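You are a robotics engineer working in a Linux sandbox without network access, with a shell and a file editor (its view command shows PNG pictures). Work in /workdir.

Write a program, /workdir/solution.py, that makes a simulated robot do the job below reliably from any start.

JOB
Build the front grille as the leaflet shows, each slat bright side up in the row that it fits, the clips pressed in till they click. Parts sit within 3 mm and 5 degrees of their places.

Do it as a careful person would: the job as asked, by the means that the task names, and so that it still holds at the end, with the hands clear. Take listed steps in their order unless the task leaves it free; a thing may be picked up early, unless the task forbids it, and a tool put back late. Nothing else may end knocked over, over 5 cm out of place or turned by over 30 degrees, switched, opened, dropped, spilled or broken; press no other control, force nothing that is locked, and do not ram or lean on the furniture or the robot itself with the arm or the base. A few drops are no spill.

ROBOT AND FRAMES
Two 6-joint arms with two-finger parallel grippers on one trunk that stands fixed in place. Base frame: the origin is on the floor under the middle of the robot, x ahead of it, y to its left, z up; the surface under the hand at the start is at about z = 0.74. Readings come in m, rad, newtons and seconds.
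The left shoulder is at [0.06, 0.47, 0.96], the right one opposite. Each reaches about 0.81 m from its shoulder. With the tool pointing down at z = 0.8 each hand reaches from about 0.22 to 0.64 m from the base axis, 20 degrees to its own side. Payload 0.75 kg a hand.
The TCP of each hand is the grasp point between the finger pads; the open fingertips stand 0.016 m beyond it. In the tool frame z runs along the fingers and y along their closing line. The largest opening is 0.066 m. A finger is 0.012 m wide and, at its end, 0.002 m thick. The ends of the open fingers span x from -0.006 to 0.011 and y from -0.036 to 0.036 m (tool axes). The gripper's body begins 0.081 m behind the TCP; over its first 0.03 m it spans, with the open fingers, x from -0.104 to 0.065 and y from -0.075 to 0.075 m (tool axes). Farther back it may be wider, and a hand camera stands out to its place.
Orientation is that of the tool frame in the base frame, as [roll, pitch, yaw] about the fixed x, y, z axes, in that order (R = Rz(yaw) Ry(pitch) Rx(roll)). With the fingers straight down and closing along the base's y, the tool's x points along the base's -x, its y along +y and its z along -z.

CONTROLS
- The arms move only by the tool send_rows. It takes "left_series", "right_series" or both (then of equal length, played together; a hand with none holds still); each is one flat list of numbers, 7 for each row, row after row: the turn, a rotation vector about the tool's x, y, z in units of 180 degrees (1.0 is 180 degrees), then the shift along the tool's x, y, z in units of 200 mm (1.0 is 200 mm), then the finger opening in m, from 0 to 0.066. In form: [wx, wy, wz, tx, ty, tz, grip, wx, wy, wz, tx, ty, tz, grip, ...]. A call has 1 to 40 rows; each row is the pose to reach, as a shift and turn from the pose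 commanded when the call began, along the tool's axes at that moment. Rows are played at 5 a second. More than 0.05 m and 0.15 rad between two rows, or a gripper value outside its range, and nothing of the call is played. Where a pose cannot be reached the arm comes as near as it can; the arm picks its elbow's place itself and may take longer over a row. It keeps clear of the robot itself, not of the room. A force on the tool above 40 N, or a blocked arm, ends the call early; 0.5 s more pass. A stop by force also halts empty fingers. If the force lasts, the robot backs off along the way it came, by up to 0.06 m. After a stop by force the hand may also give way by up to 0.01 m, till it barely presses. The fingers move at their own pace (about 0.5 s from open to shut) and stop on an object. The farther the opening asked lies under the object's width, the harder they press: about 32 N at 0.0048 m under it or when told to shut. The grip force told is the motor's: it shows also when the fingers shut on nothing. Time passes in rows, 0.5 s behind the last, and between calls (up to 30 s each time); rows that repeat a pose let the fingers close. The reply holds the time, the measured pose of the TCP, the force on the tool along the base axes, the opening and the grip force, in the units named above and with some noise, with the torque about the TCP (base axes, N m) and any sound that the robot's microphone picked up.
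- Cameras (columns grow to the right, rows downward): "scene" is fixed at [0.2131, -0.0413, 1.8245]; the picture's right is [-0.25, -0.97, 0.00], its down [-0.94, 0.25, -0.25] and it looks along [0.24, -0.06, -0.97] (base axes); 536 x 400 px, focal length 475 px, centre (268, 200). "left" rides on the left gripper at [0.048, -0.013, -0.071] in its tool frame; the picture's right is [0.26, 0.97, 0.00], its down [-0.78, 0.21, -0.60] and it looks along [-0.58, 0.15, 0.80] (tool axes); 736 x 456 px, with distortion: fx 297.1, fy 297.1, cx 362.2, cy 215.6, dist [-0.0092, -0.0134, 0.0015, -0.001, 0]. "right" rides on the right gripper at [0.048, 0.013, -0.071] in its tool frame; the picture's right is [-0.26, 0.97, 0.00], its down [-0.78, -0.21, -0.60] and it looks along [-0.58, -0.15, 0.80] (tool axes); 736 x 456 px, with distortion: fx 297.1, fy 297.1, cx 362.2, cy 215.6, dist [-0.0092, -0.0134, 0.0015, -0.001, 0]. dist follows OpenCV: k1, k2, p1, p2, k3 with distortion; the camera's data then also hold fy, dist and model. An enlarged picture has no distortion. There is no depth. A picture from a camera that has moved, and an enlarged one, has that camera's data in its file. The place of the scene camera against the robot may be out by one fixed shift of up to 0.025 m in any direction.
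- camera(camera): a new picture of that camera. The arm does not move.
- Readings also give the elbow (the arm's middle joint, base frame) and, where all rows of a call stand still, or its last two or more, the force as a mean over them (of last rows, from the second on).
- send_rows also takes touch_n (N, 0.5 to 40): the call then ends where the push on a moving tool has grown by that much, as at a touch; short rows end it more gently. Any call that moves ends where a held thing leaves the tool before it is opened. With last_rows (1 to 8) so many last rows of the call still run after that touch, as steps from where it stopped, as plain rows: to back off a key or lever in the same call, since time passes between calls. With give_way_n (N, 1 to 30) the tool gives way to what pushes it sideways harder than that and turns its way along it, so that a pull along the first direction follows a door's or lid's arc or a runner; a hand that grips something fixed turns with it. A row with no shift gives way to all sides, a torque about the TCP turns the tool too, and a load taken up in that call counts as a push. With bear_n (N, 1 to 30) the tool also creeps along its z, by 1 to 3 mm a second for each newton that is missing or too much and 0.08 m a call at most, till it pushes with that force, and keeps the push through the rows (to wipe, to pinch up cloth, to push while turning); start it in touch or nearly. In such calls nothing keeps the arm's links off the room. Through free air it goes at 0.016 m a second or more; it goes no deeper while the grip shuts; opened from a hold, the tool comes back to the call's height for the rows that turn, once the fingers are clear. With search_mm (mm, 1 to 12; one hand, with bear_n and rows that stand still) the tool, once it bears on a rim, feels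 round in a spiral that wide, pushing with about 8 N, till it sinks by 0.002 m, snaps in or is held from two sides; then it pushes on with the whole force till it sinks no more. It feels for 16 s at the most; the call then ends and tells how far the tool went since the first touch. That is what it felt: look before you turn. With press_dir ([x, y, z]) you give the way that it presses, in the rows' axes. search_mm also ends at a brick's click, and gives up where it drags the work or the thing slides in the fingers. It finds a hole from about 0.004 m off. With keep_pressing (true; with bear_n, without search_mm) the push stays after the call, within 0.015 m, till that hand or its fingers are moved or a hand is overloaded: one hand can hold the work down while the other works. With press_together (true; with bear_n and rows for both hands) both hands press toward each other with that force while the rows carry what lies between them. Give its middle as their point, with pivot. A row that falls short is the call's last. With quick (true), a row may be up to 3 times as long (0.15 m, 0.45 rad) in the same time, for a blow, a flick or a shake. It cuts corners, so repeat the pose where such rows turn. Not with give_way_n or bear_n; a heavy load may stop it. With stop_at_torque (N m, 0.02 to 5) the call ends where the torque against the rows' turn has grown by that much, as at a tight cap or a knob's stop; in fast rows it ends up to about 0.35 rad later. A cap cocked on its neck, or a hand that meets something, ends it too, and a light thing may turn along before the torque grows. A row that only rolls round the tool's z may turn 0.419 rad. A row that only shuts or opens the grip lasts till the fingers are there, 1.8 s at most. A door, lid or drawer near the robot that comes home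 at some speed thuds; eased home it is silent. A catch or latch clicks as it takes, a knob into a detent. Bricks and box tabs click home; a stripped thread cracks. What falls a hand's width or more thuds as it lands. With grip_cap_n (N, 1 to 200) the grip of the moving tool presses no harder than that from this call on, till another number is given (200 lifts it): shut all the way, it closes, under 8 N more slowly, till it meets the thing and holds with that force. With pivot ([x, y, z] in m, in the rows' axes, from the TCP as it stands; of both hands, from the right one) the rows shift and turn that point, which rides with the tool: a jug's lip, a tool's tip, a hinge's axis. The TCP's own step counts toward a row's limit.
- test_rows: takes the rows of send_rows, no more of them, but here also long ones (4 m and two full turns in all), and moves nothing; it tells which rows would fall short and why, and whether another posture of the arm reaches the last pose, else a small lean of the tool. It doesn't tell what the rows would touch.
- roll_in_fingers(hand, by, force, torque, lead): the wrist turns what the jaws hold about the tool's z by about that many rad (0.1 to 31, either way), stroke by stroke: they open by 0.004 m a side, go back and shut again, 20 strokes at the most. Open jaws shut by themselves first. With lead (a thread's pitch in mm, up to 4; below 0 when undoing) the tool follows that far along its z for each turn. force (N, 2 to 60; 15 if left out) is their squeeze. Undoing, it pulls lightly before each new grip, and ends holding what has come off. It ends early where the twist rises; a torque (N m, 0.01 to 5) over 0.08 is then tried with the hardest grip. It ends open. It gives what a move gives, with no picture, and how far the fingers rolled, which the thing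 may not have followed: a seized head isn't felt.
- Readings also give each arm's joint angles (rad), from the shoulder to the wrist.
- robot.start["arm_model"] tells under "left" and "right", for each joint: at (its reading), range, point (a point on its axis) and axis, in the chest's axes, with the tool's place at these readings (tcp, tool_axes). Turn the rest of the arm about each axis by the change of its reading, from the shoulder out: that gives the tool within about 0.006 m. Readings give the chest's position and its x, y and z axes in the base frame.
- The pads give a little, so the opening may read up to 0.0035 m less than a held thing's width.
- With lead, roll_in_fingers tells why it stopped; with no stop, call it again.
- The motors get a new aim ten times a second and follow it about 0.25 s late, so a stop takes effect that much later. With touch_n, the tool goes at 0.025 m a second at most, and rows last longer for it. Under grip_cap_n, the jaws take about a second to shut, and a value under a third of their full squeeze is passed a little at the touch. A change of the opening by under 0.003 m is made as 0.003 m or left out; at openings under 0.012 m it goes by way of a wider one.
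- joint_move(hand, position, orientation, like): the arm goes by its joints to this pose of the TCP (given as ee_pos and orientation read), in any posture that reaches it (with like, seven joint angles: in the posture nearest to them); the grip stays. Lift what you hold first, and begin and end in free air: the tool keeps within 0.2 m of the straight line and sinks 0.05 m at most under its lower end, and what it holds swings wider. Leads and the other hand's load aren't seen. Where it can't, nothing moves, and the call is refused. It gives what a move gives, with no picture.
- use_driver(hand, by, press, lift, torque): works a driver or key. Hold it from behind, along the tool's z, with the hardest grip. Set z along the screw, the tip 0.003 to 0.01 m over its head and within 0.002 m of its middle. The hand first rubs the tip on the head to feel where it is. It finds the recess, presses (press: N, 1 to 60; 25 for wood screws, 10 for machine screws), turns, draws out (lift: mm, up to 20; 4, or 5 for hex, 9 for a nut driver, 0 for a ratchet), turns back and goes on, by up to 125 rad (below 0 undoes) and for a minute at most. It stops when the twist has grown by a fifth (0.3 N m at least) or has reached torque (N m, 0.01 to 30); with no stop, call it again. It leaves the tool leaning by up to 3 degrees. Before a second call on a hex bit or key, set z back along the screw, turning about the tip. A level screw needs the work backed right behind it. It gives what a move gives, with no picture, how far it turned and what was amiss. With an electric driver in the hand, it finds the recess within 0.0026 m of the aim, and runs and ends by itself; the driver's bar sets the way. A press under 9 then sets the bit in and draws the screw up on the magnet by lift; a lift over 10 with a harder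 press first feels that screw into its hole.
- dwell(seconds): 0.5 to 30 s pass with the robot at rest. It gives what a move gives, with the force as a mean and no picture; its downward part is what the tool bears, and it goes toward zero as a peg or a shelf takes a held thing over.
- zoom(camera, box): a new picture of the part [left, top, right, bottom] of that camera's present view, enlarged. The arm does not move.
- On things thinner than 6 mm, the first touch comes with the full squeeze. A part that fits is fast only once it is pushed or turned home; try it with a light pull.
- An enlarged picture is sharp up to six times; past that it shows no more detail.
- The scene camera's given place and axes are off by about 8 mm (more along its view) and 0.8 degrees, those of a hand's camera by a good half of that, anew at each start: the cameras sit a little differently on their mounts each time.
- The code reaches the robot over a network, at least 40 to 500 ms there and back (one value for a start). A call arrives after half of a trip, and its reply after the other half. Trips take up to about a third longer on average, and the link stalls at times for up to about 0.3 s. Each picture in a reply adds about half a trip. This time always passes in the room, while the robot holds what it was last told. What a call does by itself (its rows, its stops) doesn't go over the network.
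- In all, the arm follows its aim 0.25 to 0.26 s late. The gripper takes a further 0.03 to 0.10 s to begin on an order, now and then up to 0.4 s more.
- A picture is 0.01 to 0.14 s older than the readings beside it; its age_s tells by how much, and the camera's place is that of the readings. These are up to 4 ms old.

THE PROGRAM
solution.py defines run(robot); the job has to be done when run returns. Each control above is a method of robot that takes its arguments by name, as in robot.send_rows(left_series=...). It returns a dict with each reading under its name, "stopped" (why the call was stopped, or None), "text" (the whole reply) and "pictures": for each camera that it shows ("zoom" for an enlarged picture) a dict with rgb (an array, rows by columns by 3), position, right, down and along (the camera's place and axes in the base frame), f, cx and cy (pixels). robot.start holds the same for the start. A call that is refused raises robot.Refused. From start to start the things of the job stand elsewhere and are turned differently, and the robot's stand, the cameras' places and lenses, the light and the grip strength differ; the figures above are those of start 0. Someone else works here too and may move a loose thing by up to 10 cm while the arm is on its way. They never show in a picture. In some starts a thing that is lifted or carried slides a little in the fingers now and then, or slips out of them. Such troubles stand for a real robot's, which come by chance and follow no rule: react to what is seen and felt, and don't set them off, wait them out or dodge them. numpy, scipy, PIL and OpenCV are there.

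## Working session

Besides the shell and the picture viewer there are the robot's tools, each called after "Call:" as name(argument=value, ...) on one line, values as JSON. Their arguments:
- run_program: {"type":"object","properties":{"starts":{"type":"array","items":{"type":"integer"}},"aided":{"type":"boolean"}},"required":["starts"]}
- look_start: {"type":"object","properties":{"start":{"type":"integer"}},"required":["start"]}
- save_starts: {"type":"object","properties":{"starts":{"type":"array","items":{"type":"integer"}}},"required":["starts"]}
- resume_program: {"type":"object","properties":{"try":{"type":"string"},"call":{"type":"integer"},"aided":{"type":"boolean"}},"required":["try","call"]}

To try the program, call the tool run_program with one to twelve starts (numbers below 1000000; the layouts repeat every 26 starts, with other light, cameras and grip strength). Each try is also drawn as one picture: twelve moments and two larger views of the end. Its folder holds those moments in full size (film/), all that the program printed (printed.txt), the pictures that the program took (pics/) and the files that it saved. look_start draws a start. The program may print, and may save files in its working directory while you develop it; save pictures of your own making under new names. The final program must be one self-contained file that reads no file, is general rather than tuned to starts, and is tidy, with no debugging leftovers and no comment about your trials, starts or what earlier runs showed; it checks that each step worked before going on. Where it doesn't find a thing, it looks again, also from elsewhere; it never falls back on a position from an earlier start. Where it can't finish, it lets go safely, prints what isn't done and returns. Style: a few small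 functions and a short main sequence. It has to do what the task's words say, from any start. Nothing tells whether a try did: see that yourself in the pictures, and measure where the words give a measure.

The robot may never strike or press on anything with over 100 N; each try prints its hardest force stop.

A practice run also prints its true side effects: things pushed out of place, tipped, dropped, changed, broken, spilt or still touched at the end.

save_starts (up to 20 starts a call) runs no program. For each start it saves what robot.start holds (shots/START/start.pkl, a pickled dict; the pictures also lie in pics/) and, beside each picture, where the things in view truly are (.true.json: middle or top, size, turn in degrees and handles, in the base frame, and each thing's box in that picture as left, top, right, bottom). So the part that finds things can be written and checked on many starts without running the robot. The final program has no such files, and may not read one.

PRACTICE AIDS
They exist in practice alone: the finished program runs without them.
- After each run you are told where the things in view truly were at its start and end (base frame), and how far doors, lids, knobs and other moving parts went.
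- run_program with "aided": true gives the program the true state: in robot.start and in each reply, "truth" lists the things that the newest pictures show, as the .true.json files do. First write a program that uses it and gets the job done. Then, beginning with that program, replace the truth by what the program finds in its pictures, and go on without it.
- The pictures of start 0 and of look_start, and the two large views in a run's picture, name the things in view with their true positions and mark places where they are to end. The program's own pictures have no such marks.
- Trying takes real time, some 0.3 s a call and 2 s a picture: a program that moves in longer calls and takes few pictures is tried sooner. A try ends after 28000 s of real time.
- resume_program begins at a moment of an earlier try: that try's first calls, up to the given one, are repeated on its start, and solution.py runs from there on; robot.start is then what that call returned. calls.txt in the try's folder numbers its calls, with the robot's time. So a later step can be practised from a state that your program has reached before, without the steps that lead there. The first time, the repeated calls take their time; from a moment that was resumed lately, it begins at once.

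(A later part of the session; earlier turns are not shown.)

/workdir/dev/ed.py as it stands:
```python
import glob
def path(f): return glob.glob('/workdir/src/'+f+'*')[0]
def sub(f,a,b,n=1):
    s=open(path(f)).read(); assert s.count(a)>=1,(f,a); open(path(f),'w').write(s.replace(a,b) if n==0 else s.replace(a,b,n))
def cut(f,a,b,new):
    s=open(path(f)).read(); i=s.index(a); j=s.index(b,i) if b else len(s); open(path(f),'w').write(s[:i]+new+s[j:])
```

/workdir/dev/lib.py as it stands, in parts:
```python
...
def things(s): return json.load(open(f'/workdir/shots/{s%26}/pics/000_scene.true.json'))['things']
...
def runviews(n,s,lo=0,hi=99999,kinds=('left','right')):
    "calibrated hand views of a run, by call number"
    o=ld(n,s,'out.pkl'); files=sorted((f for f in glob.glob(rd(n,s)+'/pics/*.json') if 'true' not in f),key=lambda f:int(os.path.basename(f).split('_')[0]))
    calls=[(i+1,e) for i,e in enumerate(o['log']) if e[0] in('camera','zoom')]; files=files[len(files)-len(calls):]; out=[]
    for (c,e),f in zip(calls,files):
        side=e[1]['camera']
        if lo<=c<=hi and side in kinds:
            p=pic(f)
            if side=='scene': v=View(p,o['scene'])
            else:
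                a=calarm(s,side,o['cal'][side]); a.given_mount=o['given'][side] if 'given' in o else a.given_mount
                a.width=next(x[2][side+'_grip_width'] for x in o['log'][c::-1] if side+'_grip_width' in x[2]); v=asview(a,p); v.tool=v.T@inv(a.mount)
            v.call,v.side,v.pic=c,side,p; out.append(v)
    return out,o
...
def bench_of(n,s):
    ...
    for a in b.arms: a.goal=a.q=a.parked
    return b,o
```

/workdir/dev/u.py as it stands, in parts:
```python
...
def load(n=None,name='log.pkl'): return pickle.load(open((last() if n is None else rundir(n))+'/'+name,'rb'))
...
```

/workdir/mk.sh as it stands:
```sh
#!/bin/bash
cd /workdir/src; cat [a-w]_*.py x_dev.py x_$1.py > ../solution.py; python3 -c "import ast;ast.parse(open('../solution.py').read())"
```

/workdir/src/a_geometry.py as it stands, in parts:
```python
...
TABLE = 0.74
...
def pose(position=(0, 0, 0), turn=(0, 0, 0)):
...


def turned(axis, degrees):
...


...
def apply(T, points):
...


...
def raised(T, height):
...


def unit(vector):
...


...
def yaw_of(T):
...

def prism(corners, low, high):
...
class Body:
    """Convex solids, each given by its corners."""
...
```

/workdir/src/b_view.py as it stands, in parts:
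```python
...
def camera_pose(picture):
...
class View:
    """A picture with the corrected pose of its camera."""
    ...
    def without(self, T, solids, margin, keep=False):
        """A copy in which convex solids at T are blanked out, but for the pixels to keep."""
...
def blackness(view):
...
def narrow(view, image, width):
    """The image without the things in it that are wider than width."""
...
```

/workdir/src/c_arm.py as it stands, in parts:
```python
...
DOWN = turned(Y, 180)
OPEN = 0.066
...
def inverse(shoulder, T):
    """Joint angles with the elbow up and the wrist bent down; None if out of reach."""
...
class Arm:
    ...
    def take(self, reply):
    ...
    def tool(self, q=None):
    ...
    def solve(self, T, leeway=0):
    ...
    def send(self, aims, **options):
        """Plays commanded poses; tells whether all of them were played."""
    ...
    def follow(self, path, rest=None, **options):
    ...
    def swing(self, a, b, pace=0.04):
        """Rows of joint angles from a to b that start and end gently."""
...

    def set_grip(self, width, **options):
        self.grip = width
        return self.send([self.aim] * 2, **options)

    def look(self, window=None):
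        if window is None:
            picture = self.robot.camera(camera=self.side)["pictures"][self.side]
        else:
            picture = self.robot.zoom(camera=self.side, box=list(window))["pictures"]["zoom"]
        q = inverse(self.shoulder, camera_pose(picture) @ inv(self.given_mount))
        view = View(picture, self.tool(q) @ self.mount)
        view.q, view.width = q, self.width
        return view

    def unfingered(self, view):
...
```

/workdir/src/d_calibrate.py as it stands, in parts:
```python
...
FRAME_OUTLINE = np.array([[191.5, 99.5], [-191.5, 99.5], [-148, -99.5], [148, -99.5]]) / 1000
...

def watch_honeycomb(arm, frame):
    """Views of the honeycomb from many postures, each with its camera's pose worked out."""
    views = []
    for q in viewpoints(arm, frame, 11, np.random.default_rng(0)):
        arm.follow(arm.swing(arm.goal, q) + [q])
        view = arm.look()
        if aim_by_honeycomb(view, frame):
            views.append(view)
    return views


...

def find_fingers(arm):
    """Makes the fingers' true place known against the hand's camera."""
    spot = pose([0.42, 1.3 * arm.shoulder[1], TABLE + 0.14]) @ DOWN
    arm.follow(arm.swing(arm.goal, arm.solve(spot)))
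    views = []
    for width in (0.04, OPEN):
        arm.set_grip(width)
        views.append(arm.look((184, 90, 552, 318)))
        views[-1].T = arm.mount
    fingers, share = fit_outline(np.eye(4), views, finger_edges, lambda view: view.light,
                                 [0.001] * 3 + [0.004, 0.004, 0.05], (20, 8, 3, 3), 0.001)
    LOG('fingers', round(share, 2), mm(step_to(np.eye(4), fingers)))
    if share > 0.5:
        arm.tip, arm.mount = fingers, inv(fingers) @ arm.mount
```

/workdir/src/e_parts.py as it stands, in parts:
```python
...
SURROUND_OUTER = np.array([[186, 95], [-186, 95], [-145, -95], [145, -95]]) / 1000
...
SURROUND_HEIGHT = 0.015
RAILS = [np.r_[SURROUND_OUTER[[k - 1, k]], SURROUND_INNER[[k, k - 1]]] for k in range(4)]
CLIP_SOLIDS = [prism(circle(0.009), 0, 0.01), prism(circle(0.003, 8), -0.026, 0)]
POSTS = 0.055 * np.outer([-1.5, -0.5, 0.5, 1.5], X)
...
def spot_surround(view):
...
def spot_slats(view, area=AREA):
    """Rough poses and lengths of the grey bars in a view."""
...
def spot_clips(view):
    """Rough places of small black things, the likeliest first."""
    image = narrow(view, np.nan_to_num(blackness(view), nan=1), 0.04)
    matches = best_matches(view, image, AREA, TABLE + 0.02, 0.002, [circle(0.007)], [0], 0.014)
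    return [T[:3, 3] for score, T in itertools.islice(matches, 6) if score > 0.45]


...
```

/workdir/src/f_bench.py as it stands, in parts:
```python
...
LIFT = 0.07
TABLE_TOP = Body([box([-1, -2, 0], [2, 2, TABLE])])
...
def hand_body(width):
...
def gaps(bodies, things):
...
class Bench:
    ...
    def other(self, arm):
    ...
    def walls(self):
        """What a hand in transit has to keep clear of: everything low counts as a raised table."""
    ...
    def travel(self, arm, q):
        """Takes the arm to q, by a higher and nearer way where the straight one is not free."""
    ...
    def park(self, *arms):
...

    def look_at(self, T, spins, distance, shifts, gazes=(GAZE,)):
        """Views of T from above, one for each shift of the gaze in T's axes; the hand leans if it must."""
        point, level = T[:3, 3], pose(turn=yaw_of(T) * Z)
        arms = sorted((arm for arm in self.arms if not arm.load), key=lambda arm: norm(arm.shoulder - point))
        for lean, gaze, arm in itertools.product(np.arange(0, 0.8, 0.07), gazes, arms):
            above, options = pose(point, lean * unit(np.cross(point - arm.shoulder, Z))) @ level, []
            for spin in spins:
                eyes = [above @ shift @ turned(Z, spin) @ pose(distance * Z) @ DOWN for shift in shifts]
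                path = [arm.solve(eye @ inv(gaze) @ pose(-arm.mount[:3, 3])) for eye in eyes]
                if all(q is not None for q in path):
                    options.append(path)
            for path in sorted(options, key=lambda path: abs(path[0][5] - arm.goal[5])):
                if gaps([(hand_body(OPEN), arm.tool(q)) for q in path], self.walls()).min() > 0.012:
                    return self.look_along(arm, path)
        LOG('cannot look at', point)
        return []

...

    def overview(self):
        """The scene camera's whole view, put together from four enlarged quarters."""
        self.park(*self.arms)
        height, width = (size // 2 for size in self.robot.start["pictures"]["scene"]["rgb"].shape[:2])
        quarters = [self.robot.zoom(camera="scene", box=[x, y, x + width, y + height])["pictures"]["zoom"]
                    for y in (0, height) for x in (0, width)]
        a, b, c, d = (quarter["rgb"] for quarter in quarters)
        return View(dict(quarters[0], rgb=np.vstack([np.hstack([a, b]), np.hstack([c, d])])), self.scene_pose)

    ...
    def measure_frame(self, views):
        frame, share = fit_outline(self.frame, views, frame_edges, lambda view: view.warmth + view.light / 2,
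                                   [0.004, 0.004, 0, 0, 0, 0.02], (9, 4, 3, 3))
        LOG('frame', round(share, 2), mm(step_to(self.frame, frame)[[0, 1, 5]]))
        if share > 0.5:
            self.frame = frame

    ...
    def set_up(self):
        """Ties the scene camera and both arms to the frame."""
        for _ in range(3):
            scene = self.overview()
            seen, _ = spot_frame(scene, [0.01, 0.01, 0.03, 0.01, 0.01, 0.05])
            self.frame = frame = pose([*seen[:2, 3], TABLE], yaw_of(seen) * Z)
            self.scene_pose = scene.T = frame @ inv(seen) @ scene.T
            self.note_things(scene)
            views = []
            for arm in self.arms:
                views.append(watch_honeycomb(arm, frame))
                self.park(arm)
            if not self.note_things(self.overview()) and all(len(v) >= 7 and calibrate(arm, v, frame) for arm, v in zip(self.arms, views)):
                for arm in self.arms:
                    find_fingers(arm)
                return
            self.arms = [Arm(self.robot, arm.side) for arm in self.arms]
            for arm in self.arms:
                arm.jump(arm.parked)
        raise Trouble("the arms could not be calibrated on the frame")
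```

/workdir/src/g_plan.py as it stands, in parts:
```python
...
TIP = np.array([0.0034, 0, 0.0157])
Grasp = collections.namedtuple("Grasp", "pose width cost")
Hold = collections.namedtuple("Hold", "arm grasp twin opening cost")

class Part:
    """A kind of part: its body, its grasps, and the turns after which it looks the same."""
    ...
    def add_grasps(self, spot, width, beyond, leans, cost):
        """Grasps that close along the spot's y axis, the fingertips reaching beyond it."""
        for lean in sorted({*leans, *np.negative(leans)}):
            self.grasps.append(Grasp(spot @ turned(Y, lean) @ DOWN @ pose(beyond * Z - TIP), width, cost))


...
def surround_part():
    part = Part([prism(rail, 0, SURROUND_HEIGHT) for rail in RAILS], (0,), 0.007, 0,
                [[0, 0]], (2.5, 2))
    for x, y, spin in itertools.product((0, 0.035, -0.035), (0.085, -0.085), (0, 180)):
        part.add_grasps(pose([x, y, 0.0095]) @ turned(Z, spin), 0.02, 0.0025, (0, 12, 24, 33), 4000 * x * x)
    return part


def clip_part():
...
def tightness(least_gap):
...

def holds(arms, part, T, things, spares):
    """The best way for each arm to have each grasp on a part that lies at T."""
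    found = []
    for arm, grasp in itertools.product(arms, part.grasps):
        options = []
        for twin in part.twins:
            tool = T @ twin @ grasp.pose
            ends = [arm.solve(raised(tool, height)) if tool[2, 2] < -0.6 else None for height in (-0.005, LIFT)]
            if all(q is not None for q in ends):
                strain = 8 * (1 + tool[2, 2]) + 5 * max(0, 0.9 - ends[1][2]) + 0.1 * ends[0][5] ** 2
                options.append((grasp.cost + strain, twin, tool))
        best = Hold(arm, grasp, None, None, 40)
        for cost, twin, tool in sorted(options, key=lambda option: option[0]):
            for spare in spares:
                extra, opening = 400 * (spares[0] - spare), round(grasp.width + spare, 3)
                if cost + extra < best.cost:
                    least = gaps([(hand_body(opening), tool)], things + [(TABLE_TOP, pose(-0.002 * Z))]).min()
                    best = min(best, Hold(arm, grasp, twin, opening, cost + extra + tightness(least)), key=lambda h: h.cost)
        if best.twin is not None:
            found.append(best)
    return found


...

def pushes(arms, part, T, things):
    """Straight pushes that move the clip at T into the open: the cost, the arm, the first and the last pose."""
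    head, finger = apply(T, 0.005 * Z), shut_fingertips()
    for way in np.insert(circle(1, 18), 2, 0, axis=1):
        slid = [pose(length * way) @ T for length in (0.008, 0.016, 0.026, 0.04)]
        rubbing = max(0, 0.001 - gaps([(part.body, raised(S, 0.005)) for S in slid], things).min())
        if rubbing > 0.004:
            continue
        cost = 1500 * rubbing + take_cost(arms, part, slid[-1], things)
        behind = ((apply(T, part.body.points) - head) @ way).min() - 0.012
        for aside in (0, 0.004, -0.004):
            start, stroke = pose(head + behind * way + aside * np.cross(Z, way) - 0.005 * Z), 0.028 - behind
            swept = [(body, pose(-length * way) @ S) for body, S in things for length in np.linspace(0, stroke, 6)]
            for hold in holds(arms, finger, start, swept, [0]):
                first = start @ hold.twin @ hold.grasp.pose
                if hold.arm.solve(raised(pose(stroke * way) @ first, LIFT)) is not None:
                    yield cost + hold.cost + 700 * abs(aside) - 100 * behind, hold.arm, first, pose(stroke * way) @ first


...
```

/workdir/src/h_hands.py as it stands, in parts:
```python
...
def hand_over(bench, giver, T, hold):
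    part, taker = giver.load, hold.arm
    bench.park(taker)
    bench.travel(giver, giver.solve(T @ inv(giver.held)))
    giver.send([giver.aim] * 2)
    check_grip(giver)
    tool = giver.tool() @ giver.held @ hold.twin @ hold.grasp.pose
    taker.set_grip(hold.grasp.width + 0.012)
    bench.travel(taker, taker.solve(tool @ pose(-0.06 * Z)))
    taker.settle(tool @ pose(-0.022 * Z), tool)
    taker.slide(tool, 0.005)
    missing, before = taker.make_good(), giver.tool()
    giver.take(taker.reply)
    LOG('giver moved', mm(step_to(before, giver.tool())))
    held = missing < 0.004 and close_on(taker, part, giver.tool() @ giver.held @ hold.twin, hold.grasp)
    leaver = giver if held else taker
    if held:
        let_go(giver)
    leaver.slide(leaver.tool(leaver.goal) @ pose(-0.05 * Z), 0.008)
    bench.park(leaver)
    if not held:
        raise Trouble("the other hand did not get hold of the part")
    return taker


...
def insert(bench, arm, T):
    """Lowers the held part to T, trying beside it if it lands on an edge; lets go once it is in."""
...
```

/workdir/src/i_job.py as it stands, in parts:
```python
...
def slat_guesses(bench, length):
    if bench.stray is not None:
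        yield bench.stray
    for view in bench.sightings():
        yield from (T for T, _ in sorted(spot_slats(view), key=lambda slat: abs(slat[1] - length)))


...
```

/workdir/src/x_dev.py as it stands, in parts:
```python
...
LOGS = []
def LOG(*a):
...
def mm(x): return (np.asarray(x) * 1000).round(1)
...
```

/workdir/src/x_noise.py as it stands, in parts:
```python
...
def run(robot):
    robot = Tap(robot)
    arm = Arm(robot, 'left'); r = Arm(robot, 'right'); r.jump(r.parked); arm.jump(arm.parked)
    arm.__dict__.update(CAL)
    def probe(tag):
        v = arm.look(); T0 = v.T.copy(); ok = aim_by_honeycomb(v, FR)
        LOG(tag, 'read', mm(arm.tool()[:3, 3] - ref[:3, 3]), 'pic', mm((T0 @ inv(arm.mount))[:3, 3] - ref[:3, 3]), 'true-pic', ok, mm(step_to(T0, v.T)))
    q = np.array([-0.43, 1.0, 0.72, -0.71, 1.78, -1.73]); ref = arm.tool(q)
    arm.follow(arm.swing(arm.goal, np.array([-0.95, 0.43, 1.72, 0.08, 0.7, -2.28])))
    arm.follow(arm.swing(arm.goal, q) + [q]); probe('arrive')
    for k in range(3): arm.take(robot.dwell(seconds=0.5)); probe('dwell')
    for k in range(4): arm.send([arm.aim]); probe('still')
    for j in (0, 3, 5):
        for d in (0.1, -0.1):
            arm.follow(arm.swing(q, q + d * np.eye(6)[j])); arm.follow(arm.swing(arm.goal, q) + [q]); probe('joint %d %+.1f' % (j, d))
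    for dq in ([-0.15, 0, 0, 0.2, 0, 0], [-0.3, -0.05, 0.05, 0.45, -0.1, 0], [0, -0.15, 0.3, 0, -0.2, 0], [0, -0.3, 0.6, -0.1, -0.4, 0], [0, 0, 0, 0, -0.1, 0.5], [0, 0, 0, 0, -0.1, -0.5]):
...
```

```bash
cd /workdir && python3 - <<'E'
import sys; sys.path.insert(0,'dev')
from ed import *
sub('c_',"""        q = inverse(self.shoulder, camera_pose(picture) @ inv(self.given_mount))
        view = View(picture, self.tool(q) @ self.mount)
        view.q, view.width = q, self.width
""","""        view = View(picture, self.tool() @ self.mount)
        view.q, view.width = self.q, self.width
""")
sub('d_',"def watch_honeycomb(arm, frame):","def watch_honeycomb(bench, arm, frame):")
sub('d_',"""        arm.follow(arm.swing(arm.goal, q) + [q])
        view = arm.look()
""","""        bench.travel(arm, q)
        arm.rest()
        view = arm.look()
""")
sub('d_',"def find_fingers(arm):","def find_fingers(bench, arm):")
sub('d_',"    arm.follow(arm.swing(arm.goal, arm.solve(spot)))\n","    bench.travel(arm, arm.solve(spot))\n")
sub('f_',"watch_honeycomb(arm, frame)","watch_honeycomb(self, arm, frame)")
sub('f_',"find_fingers(arm)","find_fingers(self, arm)")
sub('c_',"    def set_grip(self","""    def rest(self):
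        self.send([self.aim] * 2)

    def set_grip(self""")
sub('f_',"            arm.send([arm.aim])\n","            arm.rest()\n")
sub('h_',"    giver.send([giver.aim] * 2)\n","    giver.rest()\n")
sub('i_',"        arm.send([arm.aim])\n","        arm.rest()\n")
sub('e_',"""    image = narrow(view, np.nan_to_num(blackness(view), nan=1), 0.04)
""","""    image = narrow(view, np.nan_to_num(blackness(view), nan=1), 0.04) * np.isfinite(view.light)
""")
sub('e_',"        if share > 0.5:\n            clips.append","        if share + scores.max() > 1.2:\n            clips.append")
sub('e_',"RAILS = [","RAILS = [")
sub('e_',"CLIP_SOLIDS = ","SURROUND_SOLIDS = [prism(rail, 0, SURROUND_HEIGHT) for rail in RAILS]\nCLIP_SOLIDS = ")
sub('g_',"Part([prism(rail, 0, SURROUND_HEIGHT) for rail in RAILS], (0,), 0.007, 0,\n                [[0, 0]], (2.5, 2))","Part(SURROUND_SOLIDS, (0,), 0.007, 0, [[0, 0]], (2.5, 2))")
sub('i_',"""        yield from (T for T, _ in sorted(spot_slats(view)""","""        score, surround = spot_surround(view)
        view = view.without(surround, SURROUND_SOLIDS, 6) if score > 0.45 else view
        yield from (T for T, _ in sorted(spot_slats(view)""")
cut('f_',"    def look_at(","    def overview(",'''    def eye_posture(self, arm, eye, gaze):
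        """The posture in which the camera is at eye, whose z axis lies this far off the fingers' way."""
        return arm.solve(eye @ DOWN @ turned(Y, gaze) @ pose(-arm.mount[:3, 3]))

    def is_free(self, arm, q):
        return gaps([(hand_body(OPEN), arm.tool(q))], self.walls()).min() > 0.012

    def look_from(self, arm, q):
        self.park(self.other(arm))
        arm.grip = OPEN
        self.travel(arm, q)
        arm.rest()
        return arm.unfingered(arm.look())

    def look_across(self, T, distance, shifts):
        """Views from above with T's x axis across the picture, one for each shift; the hand leans if it must."""
        point = T[:3, 3]
        arms = sorted(self.arms, key=lambda arm: norm(arm.shoulder - point))
        for lean, arm in itertools.product(np.arange(0, 0.8, 0.07), arms):
            above = pose(point, lean * unit(np.cross(point - arm.shoulder, Z))) @ pose(turn=yaw_of(T) * Z)
            paths = [[self.eye_posture(arm, above @ shift @ turned(Z, spin) @ pose(distance * Z), 15) for shift in shifts]
                     for spin in (90, -90)]
            paths = [path for path in paths if all(q is not None and self.is_free(arm, q) for q in path)]
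            if paths:
                return [self.look_from(arm, q) for q in min(paths, key=lambda path: abs(path[0][5] - arm.goal[5]))]
        LOG('cannot look at', point)
        return []

    def look_around(self, point, count=3):
        """Close views of a point, from directions that differ as much as the arms allow."""
        def cost(option):
            arm, q, way, strain = option
            likeness = sum(max(0, 0.55 - norm(way - other)) for _, _, other, _ in chosen)
            effort = (arm is not chosen[-1][0]) + 0.15 * norm(q - chosen[-1][1]) if chosen else 0
            return strain + 12 * likeness + effort

        options, chosen = [], []
        for arm, tilt, way, spin, gaze in itertools.product(self.arms, (17, 30, 42), range(0, 360, 30), range(0, 360, 45), (15, 33)):
            eye = pose(point) @ turned(Z, way) @ turned(Y, tilt) @ turned(Z, spin) @ pose(0.17 * Z)
            q = self.eye_posture(arm, eye, gaze)
            if q is not None:
                options.append((arm, q, eye[:3, 2], tilt / 20 + gaze / 40 + 5 * max(0, 0.9 - q[2])))
        for _ in range(count):
            chosen += itertools.islice((option for option in sorted(options, key=cost) if self.is_free(*option[:2])), 1)
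        LOG('around', *['%s %s %.1f %.2f;' % (a.side[0], w.round(2), s, q[2]) for a, q, w, s in chosen])
        return [self.look_from(arm, q) for arm, q, _, _ in sorted(chosen, key=lambda option: option[0].side)]

''')
s=open('dev/lib.py').read()
s=s.replace("a.width=next(x[2][side+'_grip_width'] for x in o['log'][c::-1] if side+'_grip_width' in x[2]);","a.take(next(x[2] for x in o['log'][c-1::-1] if side+'_grip_width' in x[2]));")
open('dev/lib.py','w').write(s)
E
cd dev && cat > e3.py <<'E'
from lib import *
for s in (36,42,41,39):
    b,o=bench_of(31,s); b.look_from=lambda a,q:None
    for p in [c[0] for c in o['clips']]+[[0.66,0,0],[0.7,0.1,0],[0.28,0,0]]:
        t=time.time(); b.look_around(np.r_[p[:2],TABLE+0.02]); print(s,np.round(p[:2],2),LOGS[-1],'%.1fs'%(time.time()-t))
E
python3 e3.py | tr -s ' '
```

```text
36 [ 0.64 -0.02] around r [-0.25 -0.15 0.96] 1.6 0.82; l [-0.25 0.43 0.87] 1.9 1.09; l [-0.67 0. 0.74] 3.4 0.71; 0.1s
36 [ 0.64 -0.08] around r [-0.25 -0.15 0.96] 1.2 1.10; r [-0. -0.5 0.87] 1.9 0.94; r [-0.67 0. 0.74] 2.5 1.14; 0.1s
36 [0.6 0.14] around l [0.15 0.25 0.96] 1.2 0.91; l [-0.25 -0.15 0.96] 1.2 1.07; l [-0.58 0.33 0.74] 2.5 1.56; 0.1s
36 [0.62 0.05] around l [-0.15 0.25 0.96] 1.2 1.11; l [-0.67 0. 0.74] 2.5 1.24; r [-0.25 -0.43 0.87] 2.2 0.83; 0.1s
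36 [0.66 0. ] around l [-0.25 0.43 0.87] 1.9 1.03; r [-0.43 -0.25 0.87] 1.9 0.98; r [-0. -0.67 0.74] 3.5 0.78; 0.1s
36 [0.7 0.1] around l [-0.15 0.25 0.96] 1.7 0.91; l [-0.67 0. 0.74] 2.5 1.00; l [-0.33 0.58 0.74] 2.5 1.14; 0.1s
36 [0.28 0. ] around l [0.29 0. 0.96] 1.2 1.30; l [-0.25 -0.15 0.96] 1.2 1.41; l [-0.25 0.43 0.87] 1.9 1.87; 0.1s
42 [ 0.61 -0.28] around r [0. 0.29 0.96] 1.2 0.94; r [ 0.15 -0.25 0.96] 1.2 1.00; r [-0.43 -0.25 0.87] 1.9 1.63; 0.1s
42 [ 0.59 -0.33] around r [0.15 0.25 0.96] 1.2 0.94; r [-0. -0.29 0.96] 1.2 1.50; r [-0.43 0.25 0.87] 1.9 1.67; 0.1s
42 [ 0.52 -0.37] around r [0.29 0. 0.96] 1.2 1.08; r [-0.25 -0.15 0.96] 1.2 1.86; r [-0.25 0.43 0.87] 1.9 1.80; 0.1s
42 [ 0.6 -0.02] around r [-0.25 -0.15 0.96] 1.2 0.95; l [-0.25 0.43 0.87] 1.9 1.10; r [-0.33 -0.58 0.74] 2.5 1.28; 0.1s
42 [0.66 0. ] around l [-0.43 0.25 0.87] 1.9 0.92; r [-0.25 -0.43 0.87] 2.4 0.79; r [-0.43 -0.25 0.87] 2.1 0.86; 0.1s
42 [0.7 0.1] around l [-0.43 0.25 0.87] 2.0 0.87; l [-0.33 0.58 0.74] 2.5 1.00; l [-0.29 0. 0.96] 2.4 0.75; 0.1s
42 [0.28 0. ] around l [0.29 0. 0.96] 1.2 1.08; l [-0.25 -0.15 0.96] 1.2 1.25; l [-0.25 0.43 0.87] 1.9 1.71; 0.1s
41 [0.59 0.08] around l [0. 0.29 0.96] 1.2 1.03; l [-0.15 -0.25 0.96] 1.7 0.98; l [-0.67 0. 0.74] 2.5 1.45; 0.1s
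41 [0.59 0.02] around l [0. 0.29 0.96] 1.2 1.12; l [-0.5 0. 0.87] 1.9 1.34; l [-0.33 0.58 0.74] 2.5 0.90; 0.1s
41 [0.57 0.2 ] around l [0.29 0. 0.96] 1.2 1.00; l [-0.25 -0.15 0.96] 1.2 1.69; l [0. 0.5 0.87] 1.9 1.74; 0.1s
41 [ 0.55 -0.06] around l [-0.15 0.25 0.96] 1.2 1.11; r [-0. -0.29 0.96] 1.2 1.01; r [-0.58 -0.33 0.74] 2.5 1.35; 0.1s
41 [0.66 0. ] around l [-0.25 0.15 0.96] 1.7 0.90; r [-0.25 -0.43 0.87] 2.5 0.77; l [0. 0.5 0.87] 3.2 0.72; 0.1s
41 [0.7 0.1] around l [-0.15 0.25 0.96] 1.5 0.84; l [-0.67 0. 0.74] 2.5 0.95; l [-0.33 0.58 0.74] 3.1 0.78; 0.1s
41 [0.28 0. ] around l [0.29 0. 0.96] 1.2 1.29; l [-0.25 -0.15 0.96] 1.2 1.39; l [-0.25 0.43 0.87] 1.9 1.83; 0.1s
39 [0.61 0.11] around l [0. 0.29 0.96] 1.2 1.09; l [-0.25 -0.15 0.96] 1.2 1.05; l [-0.58 0.33 0.74] 2.5 1.35; 0.1s
39 [0.59 0.04] around l [0. 0.29 0.96] 1.2 1.04; l [-0.5 0. 0.87] 1.9 1.35; l [-0.33 0.58 0.74] 2.5 0.93; 0.1s
39 [0.58 0.23] around l [0.25 0.15 0.96] 1.2 0.93; l [-0.15 -0.25 0.96] 1.2 1.34; l [-0.25 0.43 0.87] 1.9 1.94; 0.1s
39 [0.34 0.21] around l [0.29 0. 0.96] 1.2 1.32; l [-0.25 -0.15 0.96] 1.2 1.75; l [0. 0.5 0.87] 1.9 1.95; 0.1s
39 [0.66 0. ] around l [-0.25 0.43 0.87] 1.9 0.95; l [-0.5 0. 0.87] 2.2 0.84; r [-0.25 -0.43 0.87] 3.5 0.58; 0.1s
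39 [0.7 0.1] around l [-0.29 0. 0.96] 1.7 0.93; l [-0.25 0.43 0.87] 1.9 1.07; l [-0.67 0. 0.74] 2.6 0.88; 0.1s
39 [0.28 0. ] around l [0.29 0. 0.96] 1.2 1.20; l [-0.25 -0.15 0.96] 1.2 1.37; l [-0.25 0.43 0.87] 1.9 1.84; 0.1s
```

```bash
cd /workdir && ./mk.sh full && grep -n "look_at\|GAZE\b\|CLIP_GAZES" src/[a-w]_*.py; python3 - <<'E'
import pickle,numpy as np
for s in range(26):
    p=pickle.load(open(f'/workdir/shots/{s}/start.pkl','rb'))['pictures']['scene']; print(s,np.round(p['position'],2),np.round(p['along'],2),round(p['f']),p['rgb'].shape[:2],end=' | ' if s%2==0 else '\n')
E
```

```text
src/d_calibrate.py:7:GAZE = pose(turn=-0.26 * Y)
src/d_calibrate.py:105:        T = gaze @ inv(GAZE) @ pose(-arm.mount[:3, 3])
src/f_bench.py:8:CLIP_GAZES = [turned(X, 17), turned(Y, -17), turned(X, -17)]
0 [ 0.21 -0.04  1.82] [ 0.24 -0.06 -0.97] 475 (400, 536) | 1 [0.19 0.11 1.83] [ 0.26 -0.18 -0.95] 463 (400, 536)
2 [ 0.32 -0.47  1.9 ] [ 0.11  0.25 -0.96] 310 (400, 536) | 3 [0.21 0.57 1.68] [ 0.22 -0.54 -0.81] 323 (400, 536)
4 [ 0.19 -0.1   1.94] [ 0.21 -0.02 -0.98] 479 (400, 536) | 5 [ 0.1  -0.05  2.14] [ 0.29 -0.05 -0.96] 550 (400, 536)
6 [0.32 0.31 1.82] [ 0.13 -0.26 -0.96] 312 (400, 536) | 7 [0.17 0.22 1.91] [ 0.26 -0.19 -0.95] 409 (400, 536)
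8 [ 0.3  -0.89  1.45] [ 0.24  0.72 -0.65] 484 (400, 536) | 9 [ 0.07 -0.04  2.2 ] [ 0.24  0.05 -0.97] 550 (400, 536)
10 [ 0.08 -0.09  2.25] [ 0.23  0.07 -0.97] 550 (400, 536) | 11 [-0.2   0.18  1.59] [ 0.66 -0.22 -0.72] 550 (400, 536)
12 [0.2  0.18 1.92] [ 0.2  -0.21 -0.96] 382 (400, 536) | 13 [0.07 0.31 2.15] [ 0.25 -0.17 -0.95] 550 (400, 536)
14 [ 0.18 -0.03  1.94] [ 0.24 -0.01 -0.97] 416 (400, 536) | 15 [0.03 0.17 2.25] [ 0.31 -0.1  -0.95] 550 (400, 536)
16 [0.12 0.07 2.17] [ 0.26 -0.14 -0.96] 550 (400, 536) | 17 [0.16 0.11 1.86] [ 0.28 -0.14 -0.95] 466 (400, 536)
18 [0.12 0.2  1.86] [ 0.31 -0.14 -0.94] 526 (400, 536) | 19 [0.22 0.09 1.89] [ 0.21 -0.11 -0.97] 482 (400, 536)
20 [0.16 0.09 2.23] [ 0.24 -0.09 -0.97] 550 (400, 536) | 21 [ 0.23 -0.15  1.92] [ 0.18  0.02 -0.98] 418 (400, 536)
22 [0.26 0.22 1.93] [ 0.11 -0.14 -0.98] 330 (400, 536) | 23 [0.13 0.13 1.91] [ 0.29 -0.13 -0.95] 454 (400, 536)
24 [0.1  0.01 2.23] [ 0.26 -0.03 -0.96] 550 (400, 536) | 25 [-0.    0.6   2.05] [ 0.34 -0.4  -0.86] 517 (400, 536)
```

```bash
cd /workdir && python3 - <<'E'
import sys; sys.path.insert(0,'dev')
from ed import *
sub('f_',"CLIP_GAZES = [turned(X, 17), turned(Y, -17), turned(X, -17)]\n","")
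sub('g_','Grasp = collections.namedtuple("Grasp", "pose width cost")','Grasp = collections.namedtuple("Grasp", "pose spot width cost")')
sub('g_','"arm grasp twin opening cost")','"arm grasp tool opening cost")')
sub('g_',"pose(beyond * Z - TIP), width, cost))","pose(beyond * Z - TIP), spot[:3, 3], width, cost))")
cut('g_',"def holds(","def pushes(",'''def holds(arms, part, T, things, spares, skews=(0,), grasps=None):
    """The best way for each arm to have each grasp on a part that lies at T.

    A skewed hand comes down turned by so many degrees, and turns the part as it shuts.
    """
    found = []
    for arm, grasp in itertools.product(arms, grasps or part.grasps):
        options = []
        for twin, skew in itertools.product(part.twins, skews):
            spot = apply(T @ twin, grasp.spot)
            tool = pose(spot) @ turned(Z, skew) @ pose(-spot) @ T @ twin @ grasp.pose
            ends = [arm.solve(raised(tool, height)) if tool[2, 2] < -0.6 else None for height in (-0.005, LIFT)]
            if all(q is not None for q in ends):
                strain = 8 * (1 + tool[2, 2]) + 5 * max(0, 0.9 - ends[1][2]) + 0.1 * ends[0][5] ** 2
                options.append((grasp.cost + strain + abs(skew) / 3, tool, grasp.width + 0.00015 * abs(skew)))
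        best = Hold(arm, grasp, None, None, 40)
        for cost, tool, width in sorted(options, key=lambda option: option[0]):
            for spare in spares:
                extra, opening = 400 * (spares[0] - spare), round(width + spare, 3)
                if cost + extra < best.cost:
                    least = gaps([(hand_body(opening), tool)], things + [(TABLE_TOP, pose(-0.002 * Z))]).min()
                    best = min(best, Hold(arm, grasp, tool, opening, cost + extra + tightness(least)), key=lambda h: h.cost)
        if best.tool is not None:
            found.append(best)
    return found


def take_cost(arms, part, T, things):
    return min((hold.cost for hold in holds(arms, part, T, things, [0.012, 0.007])), default=40)


''')
E
cd dev && cat > e4.py <<'E'
from lib import *
part=clip_part()
for s in map(int,sys.argv[1:]):
    b,o=bench_of(31,s); seen=[]
    grille=Body([prism(FRAME_OUTLINE,0,0.029),prism(SURROUND_OUTER,0,0.036)]),b.frame; fx=[grille,*b.things.values()]
    for _,cl in o['clips']:
        for T in cl or []:
            if T[2,2]>0.99 or any(norm((T-S)[:3,3])<0.01 for S in seen): continue
            seen.append(T); out=[]; t=time.time()
            for sk in ((0,),(15,-15),(30,-30),(45,-45)):
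                h=min(holds(b.arms,part,T,fx,[0.012,0.007],sk),key=lambda h:h.cost,default=None)
                out.append('%.0f%s'%(h.cost,'hs'[h.grasp.width<0.01] if h.grasp.width<0.03 else 'a') if h else '--')
            L=inv(b.things['stand'][1])@T
            print(s,T[:2,3].round(2),mm(L[:3,3]).round(),round(np.degrees(np.arctan2(-L[1,2],-L[0,2]))),*out,'%.0fs'%(time.time()-t),flush=True)
E
(python3 e4.py 26 27 30 32 34 36 > /tmp/a.txt &  python3 e4.py 37 38 39 40 41 42 > /tmp/b.txt; wait); cat /tmp/a.txt /tmp/b.txt
```

```text
26 [ 0.64 -0.2 ] [-20. -67.   9.] -96 2h 7h 12h 17h 1s
26 [ 0.58 -0.23] [-46.  -6.  13.] 81 9a 12a 17h 18h 2s
26 [ 0.57 -0.  ] [176.   0.   8.] 151 6s 10s 13h 18h 1s
27 [ 0.58 -0.06] [  9. -10.  14.] 86 14a 20a 21s 38h 1s
30 [ 0.61 -0.12] [10. -9. 14.] 100 15a 17s 25a 28s 1s
30 [0.65 0.02] [161.   1.   9.] 146 20h 25h 30h 24h 1s
30 [ 0.62 -0.28] [-135.  -64.    9.] 62 1s 6s 11s 16s 1s
32 [ 0.62 -0.24] [-165.   -9.    8.] 74 2h 6h 12h 17s 1s
32 [ 0.57 -0.22] [-145.   39.    8.] -12 5s 9s 16s 18s 2s
32 [0.58 0.03] [106.  24.   8.] -113 22h 27h 29h 38h 1s
34 [ 0.62 -0.15] [-18.  14.  13.] -70 9h 8h 13h 19h 1s
34 [ 0.62 -0.12] [11. 15. 12.] -123 14s 19s 14h 18h 1s
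34 [ 0.62 -0.23] [-98.  16.  13.] 10 2h 7h 11h 16h 1s
34 [0.57 0.01] [138.  73.   8.] 178 3h 8h 13h 18h 1s
36 [0.61 0.14] [139.   6.   9.] -11 2h 7h 12h 17h 1s
36 [0.62 0.05] [45. -1. 13.] 88 8a 13s 17s 24s 1s
37 [ 0.64 -0.27] [-69. -17.  13.] -9 7s 12s 15h 17h 2s
37 [ 0.61 -0.19] [ 20. -14.  14.] 7 6a 9h 14h 17h 1s
37 [ 0.58 -0.06] [156. -12.   8.] 120 2h 7h 13h 20s 1s
38 [0.6  0.06] [122. -63.   9.] -149 3h 8h 13h 18h 1s
38 [ 0.58 -0.04] [46.  8. 13.] -100 4h 10h 15h 19h 1s
39 [0.59 0.04] [-42.  12.  14.] -98 6h 10h 20h 24h 1s
39 [0.58 0.23] [147.  21.   9.] -140 1h 6h 11h 16h 1s
40 [ 0.65 -0.13] [-41.  -8.  13.] -38 12h 12h 21h 28s 1s
40 [0.6  0.11] [194. -63.   9.] -46 4h 9h 13h 18h 1s
41 [0.58 0.2 ] [146.  21.   9.] -69 0s 5s 10s 15s 1s
41 [ 0.55 -0.06] [-114.   19.    8.] 9 6h 8h 12h 17h 1s
```

```bash
cd /workdir/dev && cat > e5.py <<'E'
from lib import *
part=clip_part(); rng=np.random.default_rng(int(sys.argv[1])); R=[]
for s in map(int,sys.argv[2:]):
    b,o=bench_of(31,s); S=b.things['stand'][1]
    grille=Body([prism(FRAME_OUTLINE,0,0.029),prism(SURROUND_OUTER,0,0.036)]),b.frame; fx=[grille,*b.things.values()]
    n=0
    while n<14:
        x,y,d=rng.uniform(-0.1,0.1),rng.uniform(-0.045,0.045),rng.uniform(0,360)
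        T=S@pose([x,y,0.0125 if abs(y)<0.024 else 0.0095])@turned(Z,d)@turned(Y,77)@pose(-0.005*Z)
        if gaps([(part.body,raised(T,0.0035))],fx).min()<0: continue
        n+=1; out=[]
        for sk in ((0,),(15,-15),(30,-30),(45,-45)):
            out.append(min((h.cost for h in holds(b.arms,part,T,fx,[0.012,0.007],sk)),default=45)-sk[0]/3)
        R.append([s,*T[:2,3],*out])
pickle.dump(R,open('/tmp/e5_%s.pkl'%sys.argv[1],'wb'))
E
(python3 e5.py 1 26 27 30 32 34 36 &  python3 e5.py 2 37 38 39 40 41 42; wait); python3 - <<'E'
import pickle,numpy as np
R=np.array(pickle.load(open('/tmp/e5_1.pkl','rb'))+pickle.load(open('/tmp/e5_2.pkl','rb')))
for k in range(1,5):
    c=R[:,3:3+k].min(1); print(k,[(t,int((c>t).sum())) for t in (8,12,16,20,25,30)],len(c))
np.set_printoptions(precision=2,suppress=True); print(R[R[:,3]>20])
E
```

```text
1 [(8, 89), (12, 70), (16, 58), (20, 47), (25, 37), (30, 29)] 168
2 [(8, 76), (12, 60), (16, 44), (20, 31), (25, 19), (30, 12)] 168
3 [(8, 69), (12, 48), (16, 32), (20, 18), (25, 11), (30, 8)] 168
4 [(8, 59), (12, 39), (16, 23), (20, 11), (25, 8), (30, 0)] 168
[[27.    0.61 -0.01 28.43 26.03 17.63 23.22]
 [27.    0.61 -0.03 31.99 25.83  8.6  11.36]
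 [27.    0.56 -0.02 25.   21.03 18.35 24.19]
 [27.    0.61 -0.03 45.   11.35  4.3  18.85]
 [27.    0.56 -0.03 31.41 18.66 17.82 11.51]
 [30.    0.62 -0.09 22.5  11.33 11.38 14.06]
 [30.    0.67 -0.07 34.82 17.52 25.04 30.  ]
 [32.    0.6  -0.02 36.34 18.34 16.98 16.13]
 [32.    0.64 -0.07 27.28 16.34 15.99 21.  ]
 [32.    0.63 -0.04 45.   40.   35.   30.  ]
 [32.    0.58  0.02 21.03 32.44 22.93 22.18]
 [32.    0.64 -0.06 32.35 27.72 28.09 30.  ]
 [32.    0.64 -0.12 37.15 29.78 20.19 11.93]
 [32.    0.65 -0.1  45.   40.   27.4  18.48]
 [32.    0.65 -0.02 45.   40.   35.   30.  ]
 [34.    0.68 -0.08 45.   40.   35.   30.  ]
 [34.    0.66 -0.1  45.   40.   35.   12.9 ]
 [34.    0.67 -0.15 24.26 22.97  8.24  9.34]
 [34.    0.67 -0.08 45.   40.   35.   30.  ]
 [34.    0.68 -0.07 45.   40.   35.   30.  ]
 [34.    0.67 -0.15 26.39 32.22 20.34 12.55]
 [36.    0.64 -0.05 31.97 23.59 15.65 18.67]
 [36.    0.65  0.03 45.   31.5  29.49 30.  ]
 [36.    0.63  0.07 33.44 29.9  19.5  13.74]
 [36.    0.66 -0.08 21.68 18.   23.47 18.43]
 [36.    0.64  0.05 22.55 15.94 13.46 14.2 ]
 [36.    0.65 -0.06 21.83  7.21  2.66  9.  ]
 [37.    0.61 -0.16 37.11 15.94 10.85  7.46]
 [38.    0.66 -0.12 39.6  24.07 18.78 22.72]
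 [38.    0.68 -0.13 26.81  7.    8.68  8.54]
 [38.    0.61 -0.   24.38 20.07 24.75 13.52]
 [38.    0.65 -0.05 26.71 10.41 35.   30.  ]
 [38.    0.65 -0.12 20.74 17.4  14.02 13.18]
 [39.    0.63  0.   45.   40.   35.   30.  ]
 [39.    0.63  0.03 32.26 25.96 16.94 16.98]
 [39.    0.64  0.14 33.65 24.59 28.82 22.28]
 [39.    0.62  0.07 24.42 25.38 17.94 15.02]
 [40.    0.63 -0.05 45.   32.94 35.   16.03]
 [40.    0.64 -0.04 45.   40.   15.18  6.23]
 [40.    0.66 -0.15 30.6  14.44 11.78 13.06]
 [40.    0.63 -0.05 36.63 15.72 15.12 14.91]
 [41.    0.62  0.02 37.19 30.96  5.4   7.14]
 [41.    0.61  0.07 39.42 22.87 16.4  14.94]
 [41.    0.61 -0.02 28.51 22.01 35.   30.  ]
 [41.    0.6  -0.04 30.33 21.11 19.03 11.85]
 [41.    0.61  0.04 21.36 16.51  9.02 13.54]
 [42.    0.65 -0.18 29.7  20.8  21.   16.81]]
```

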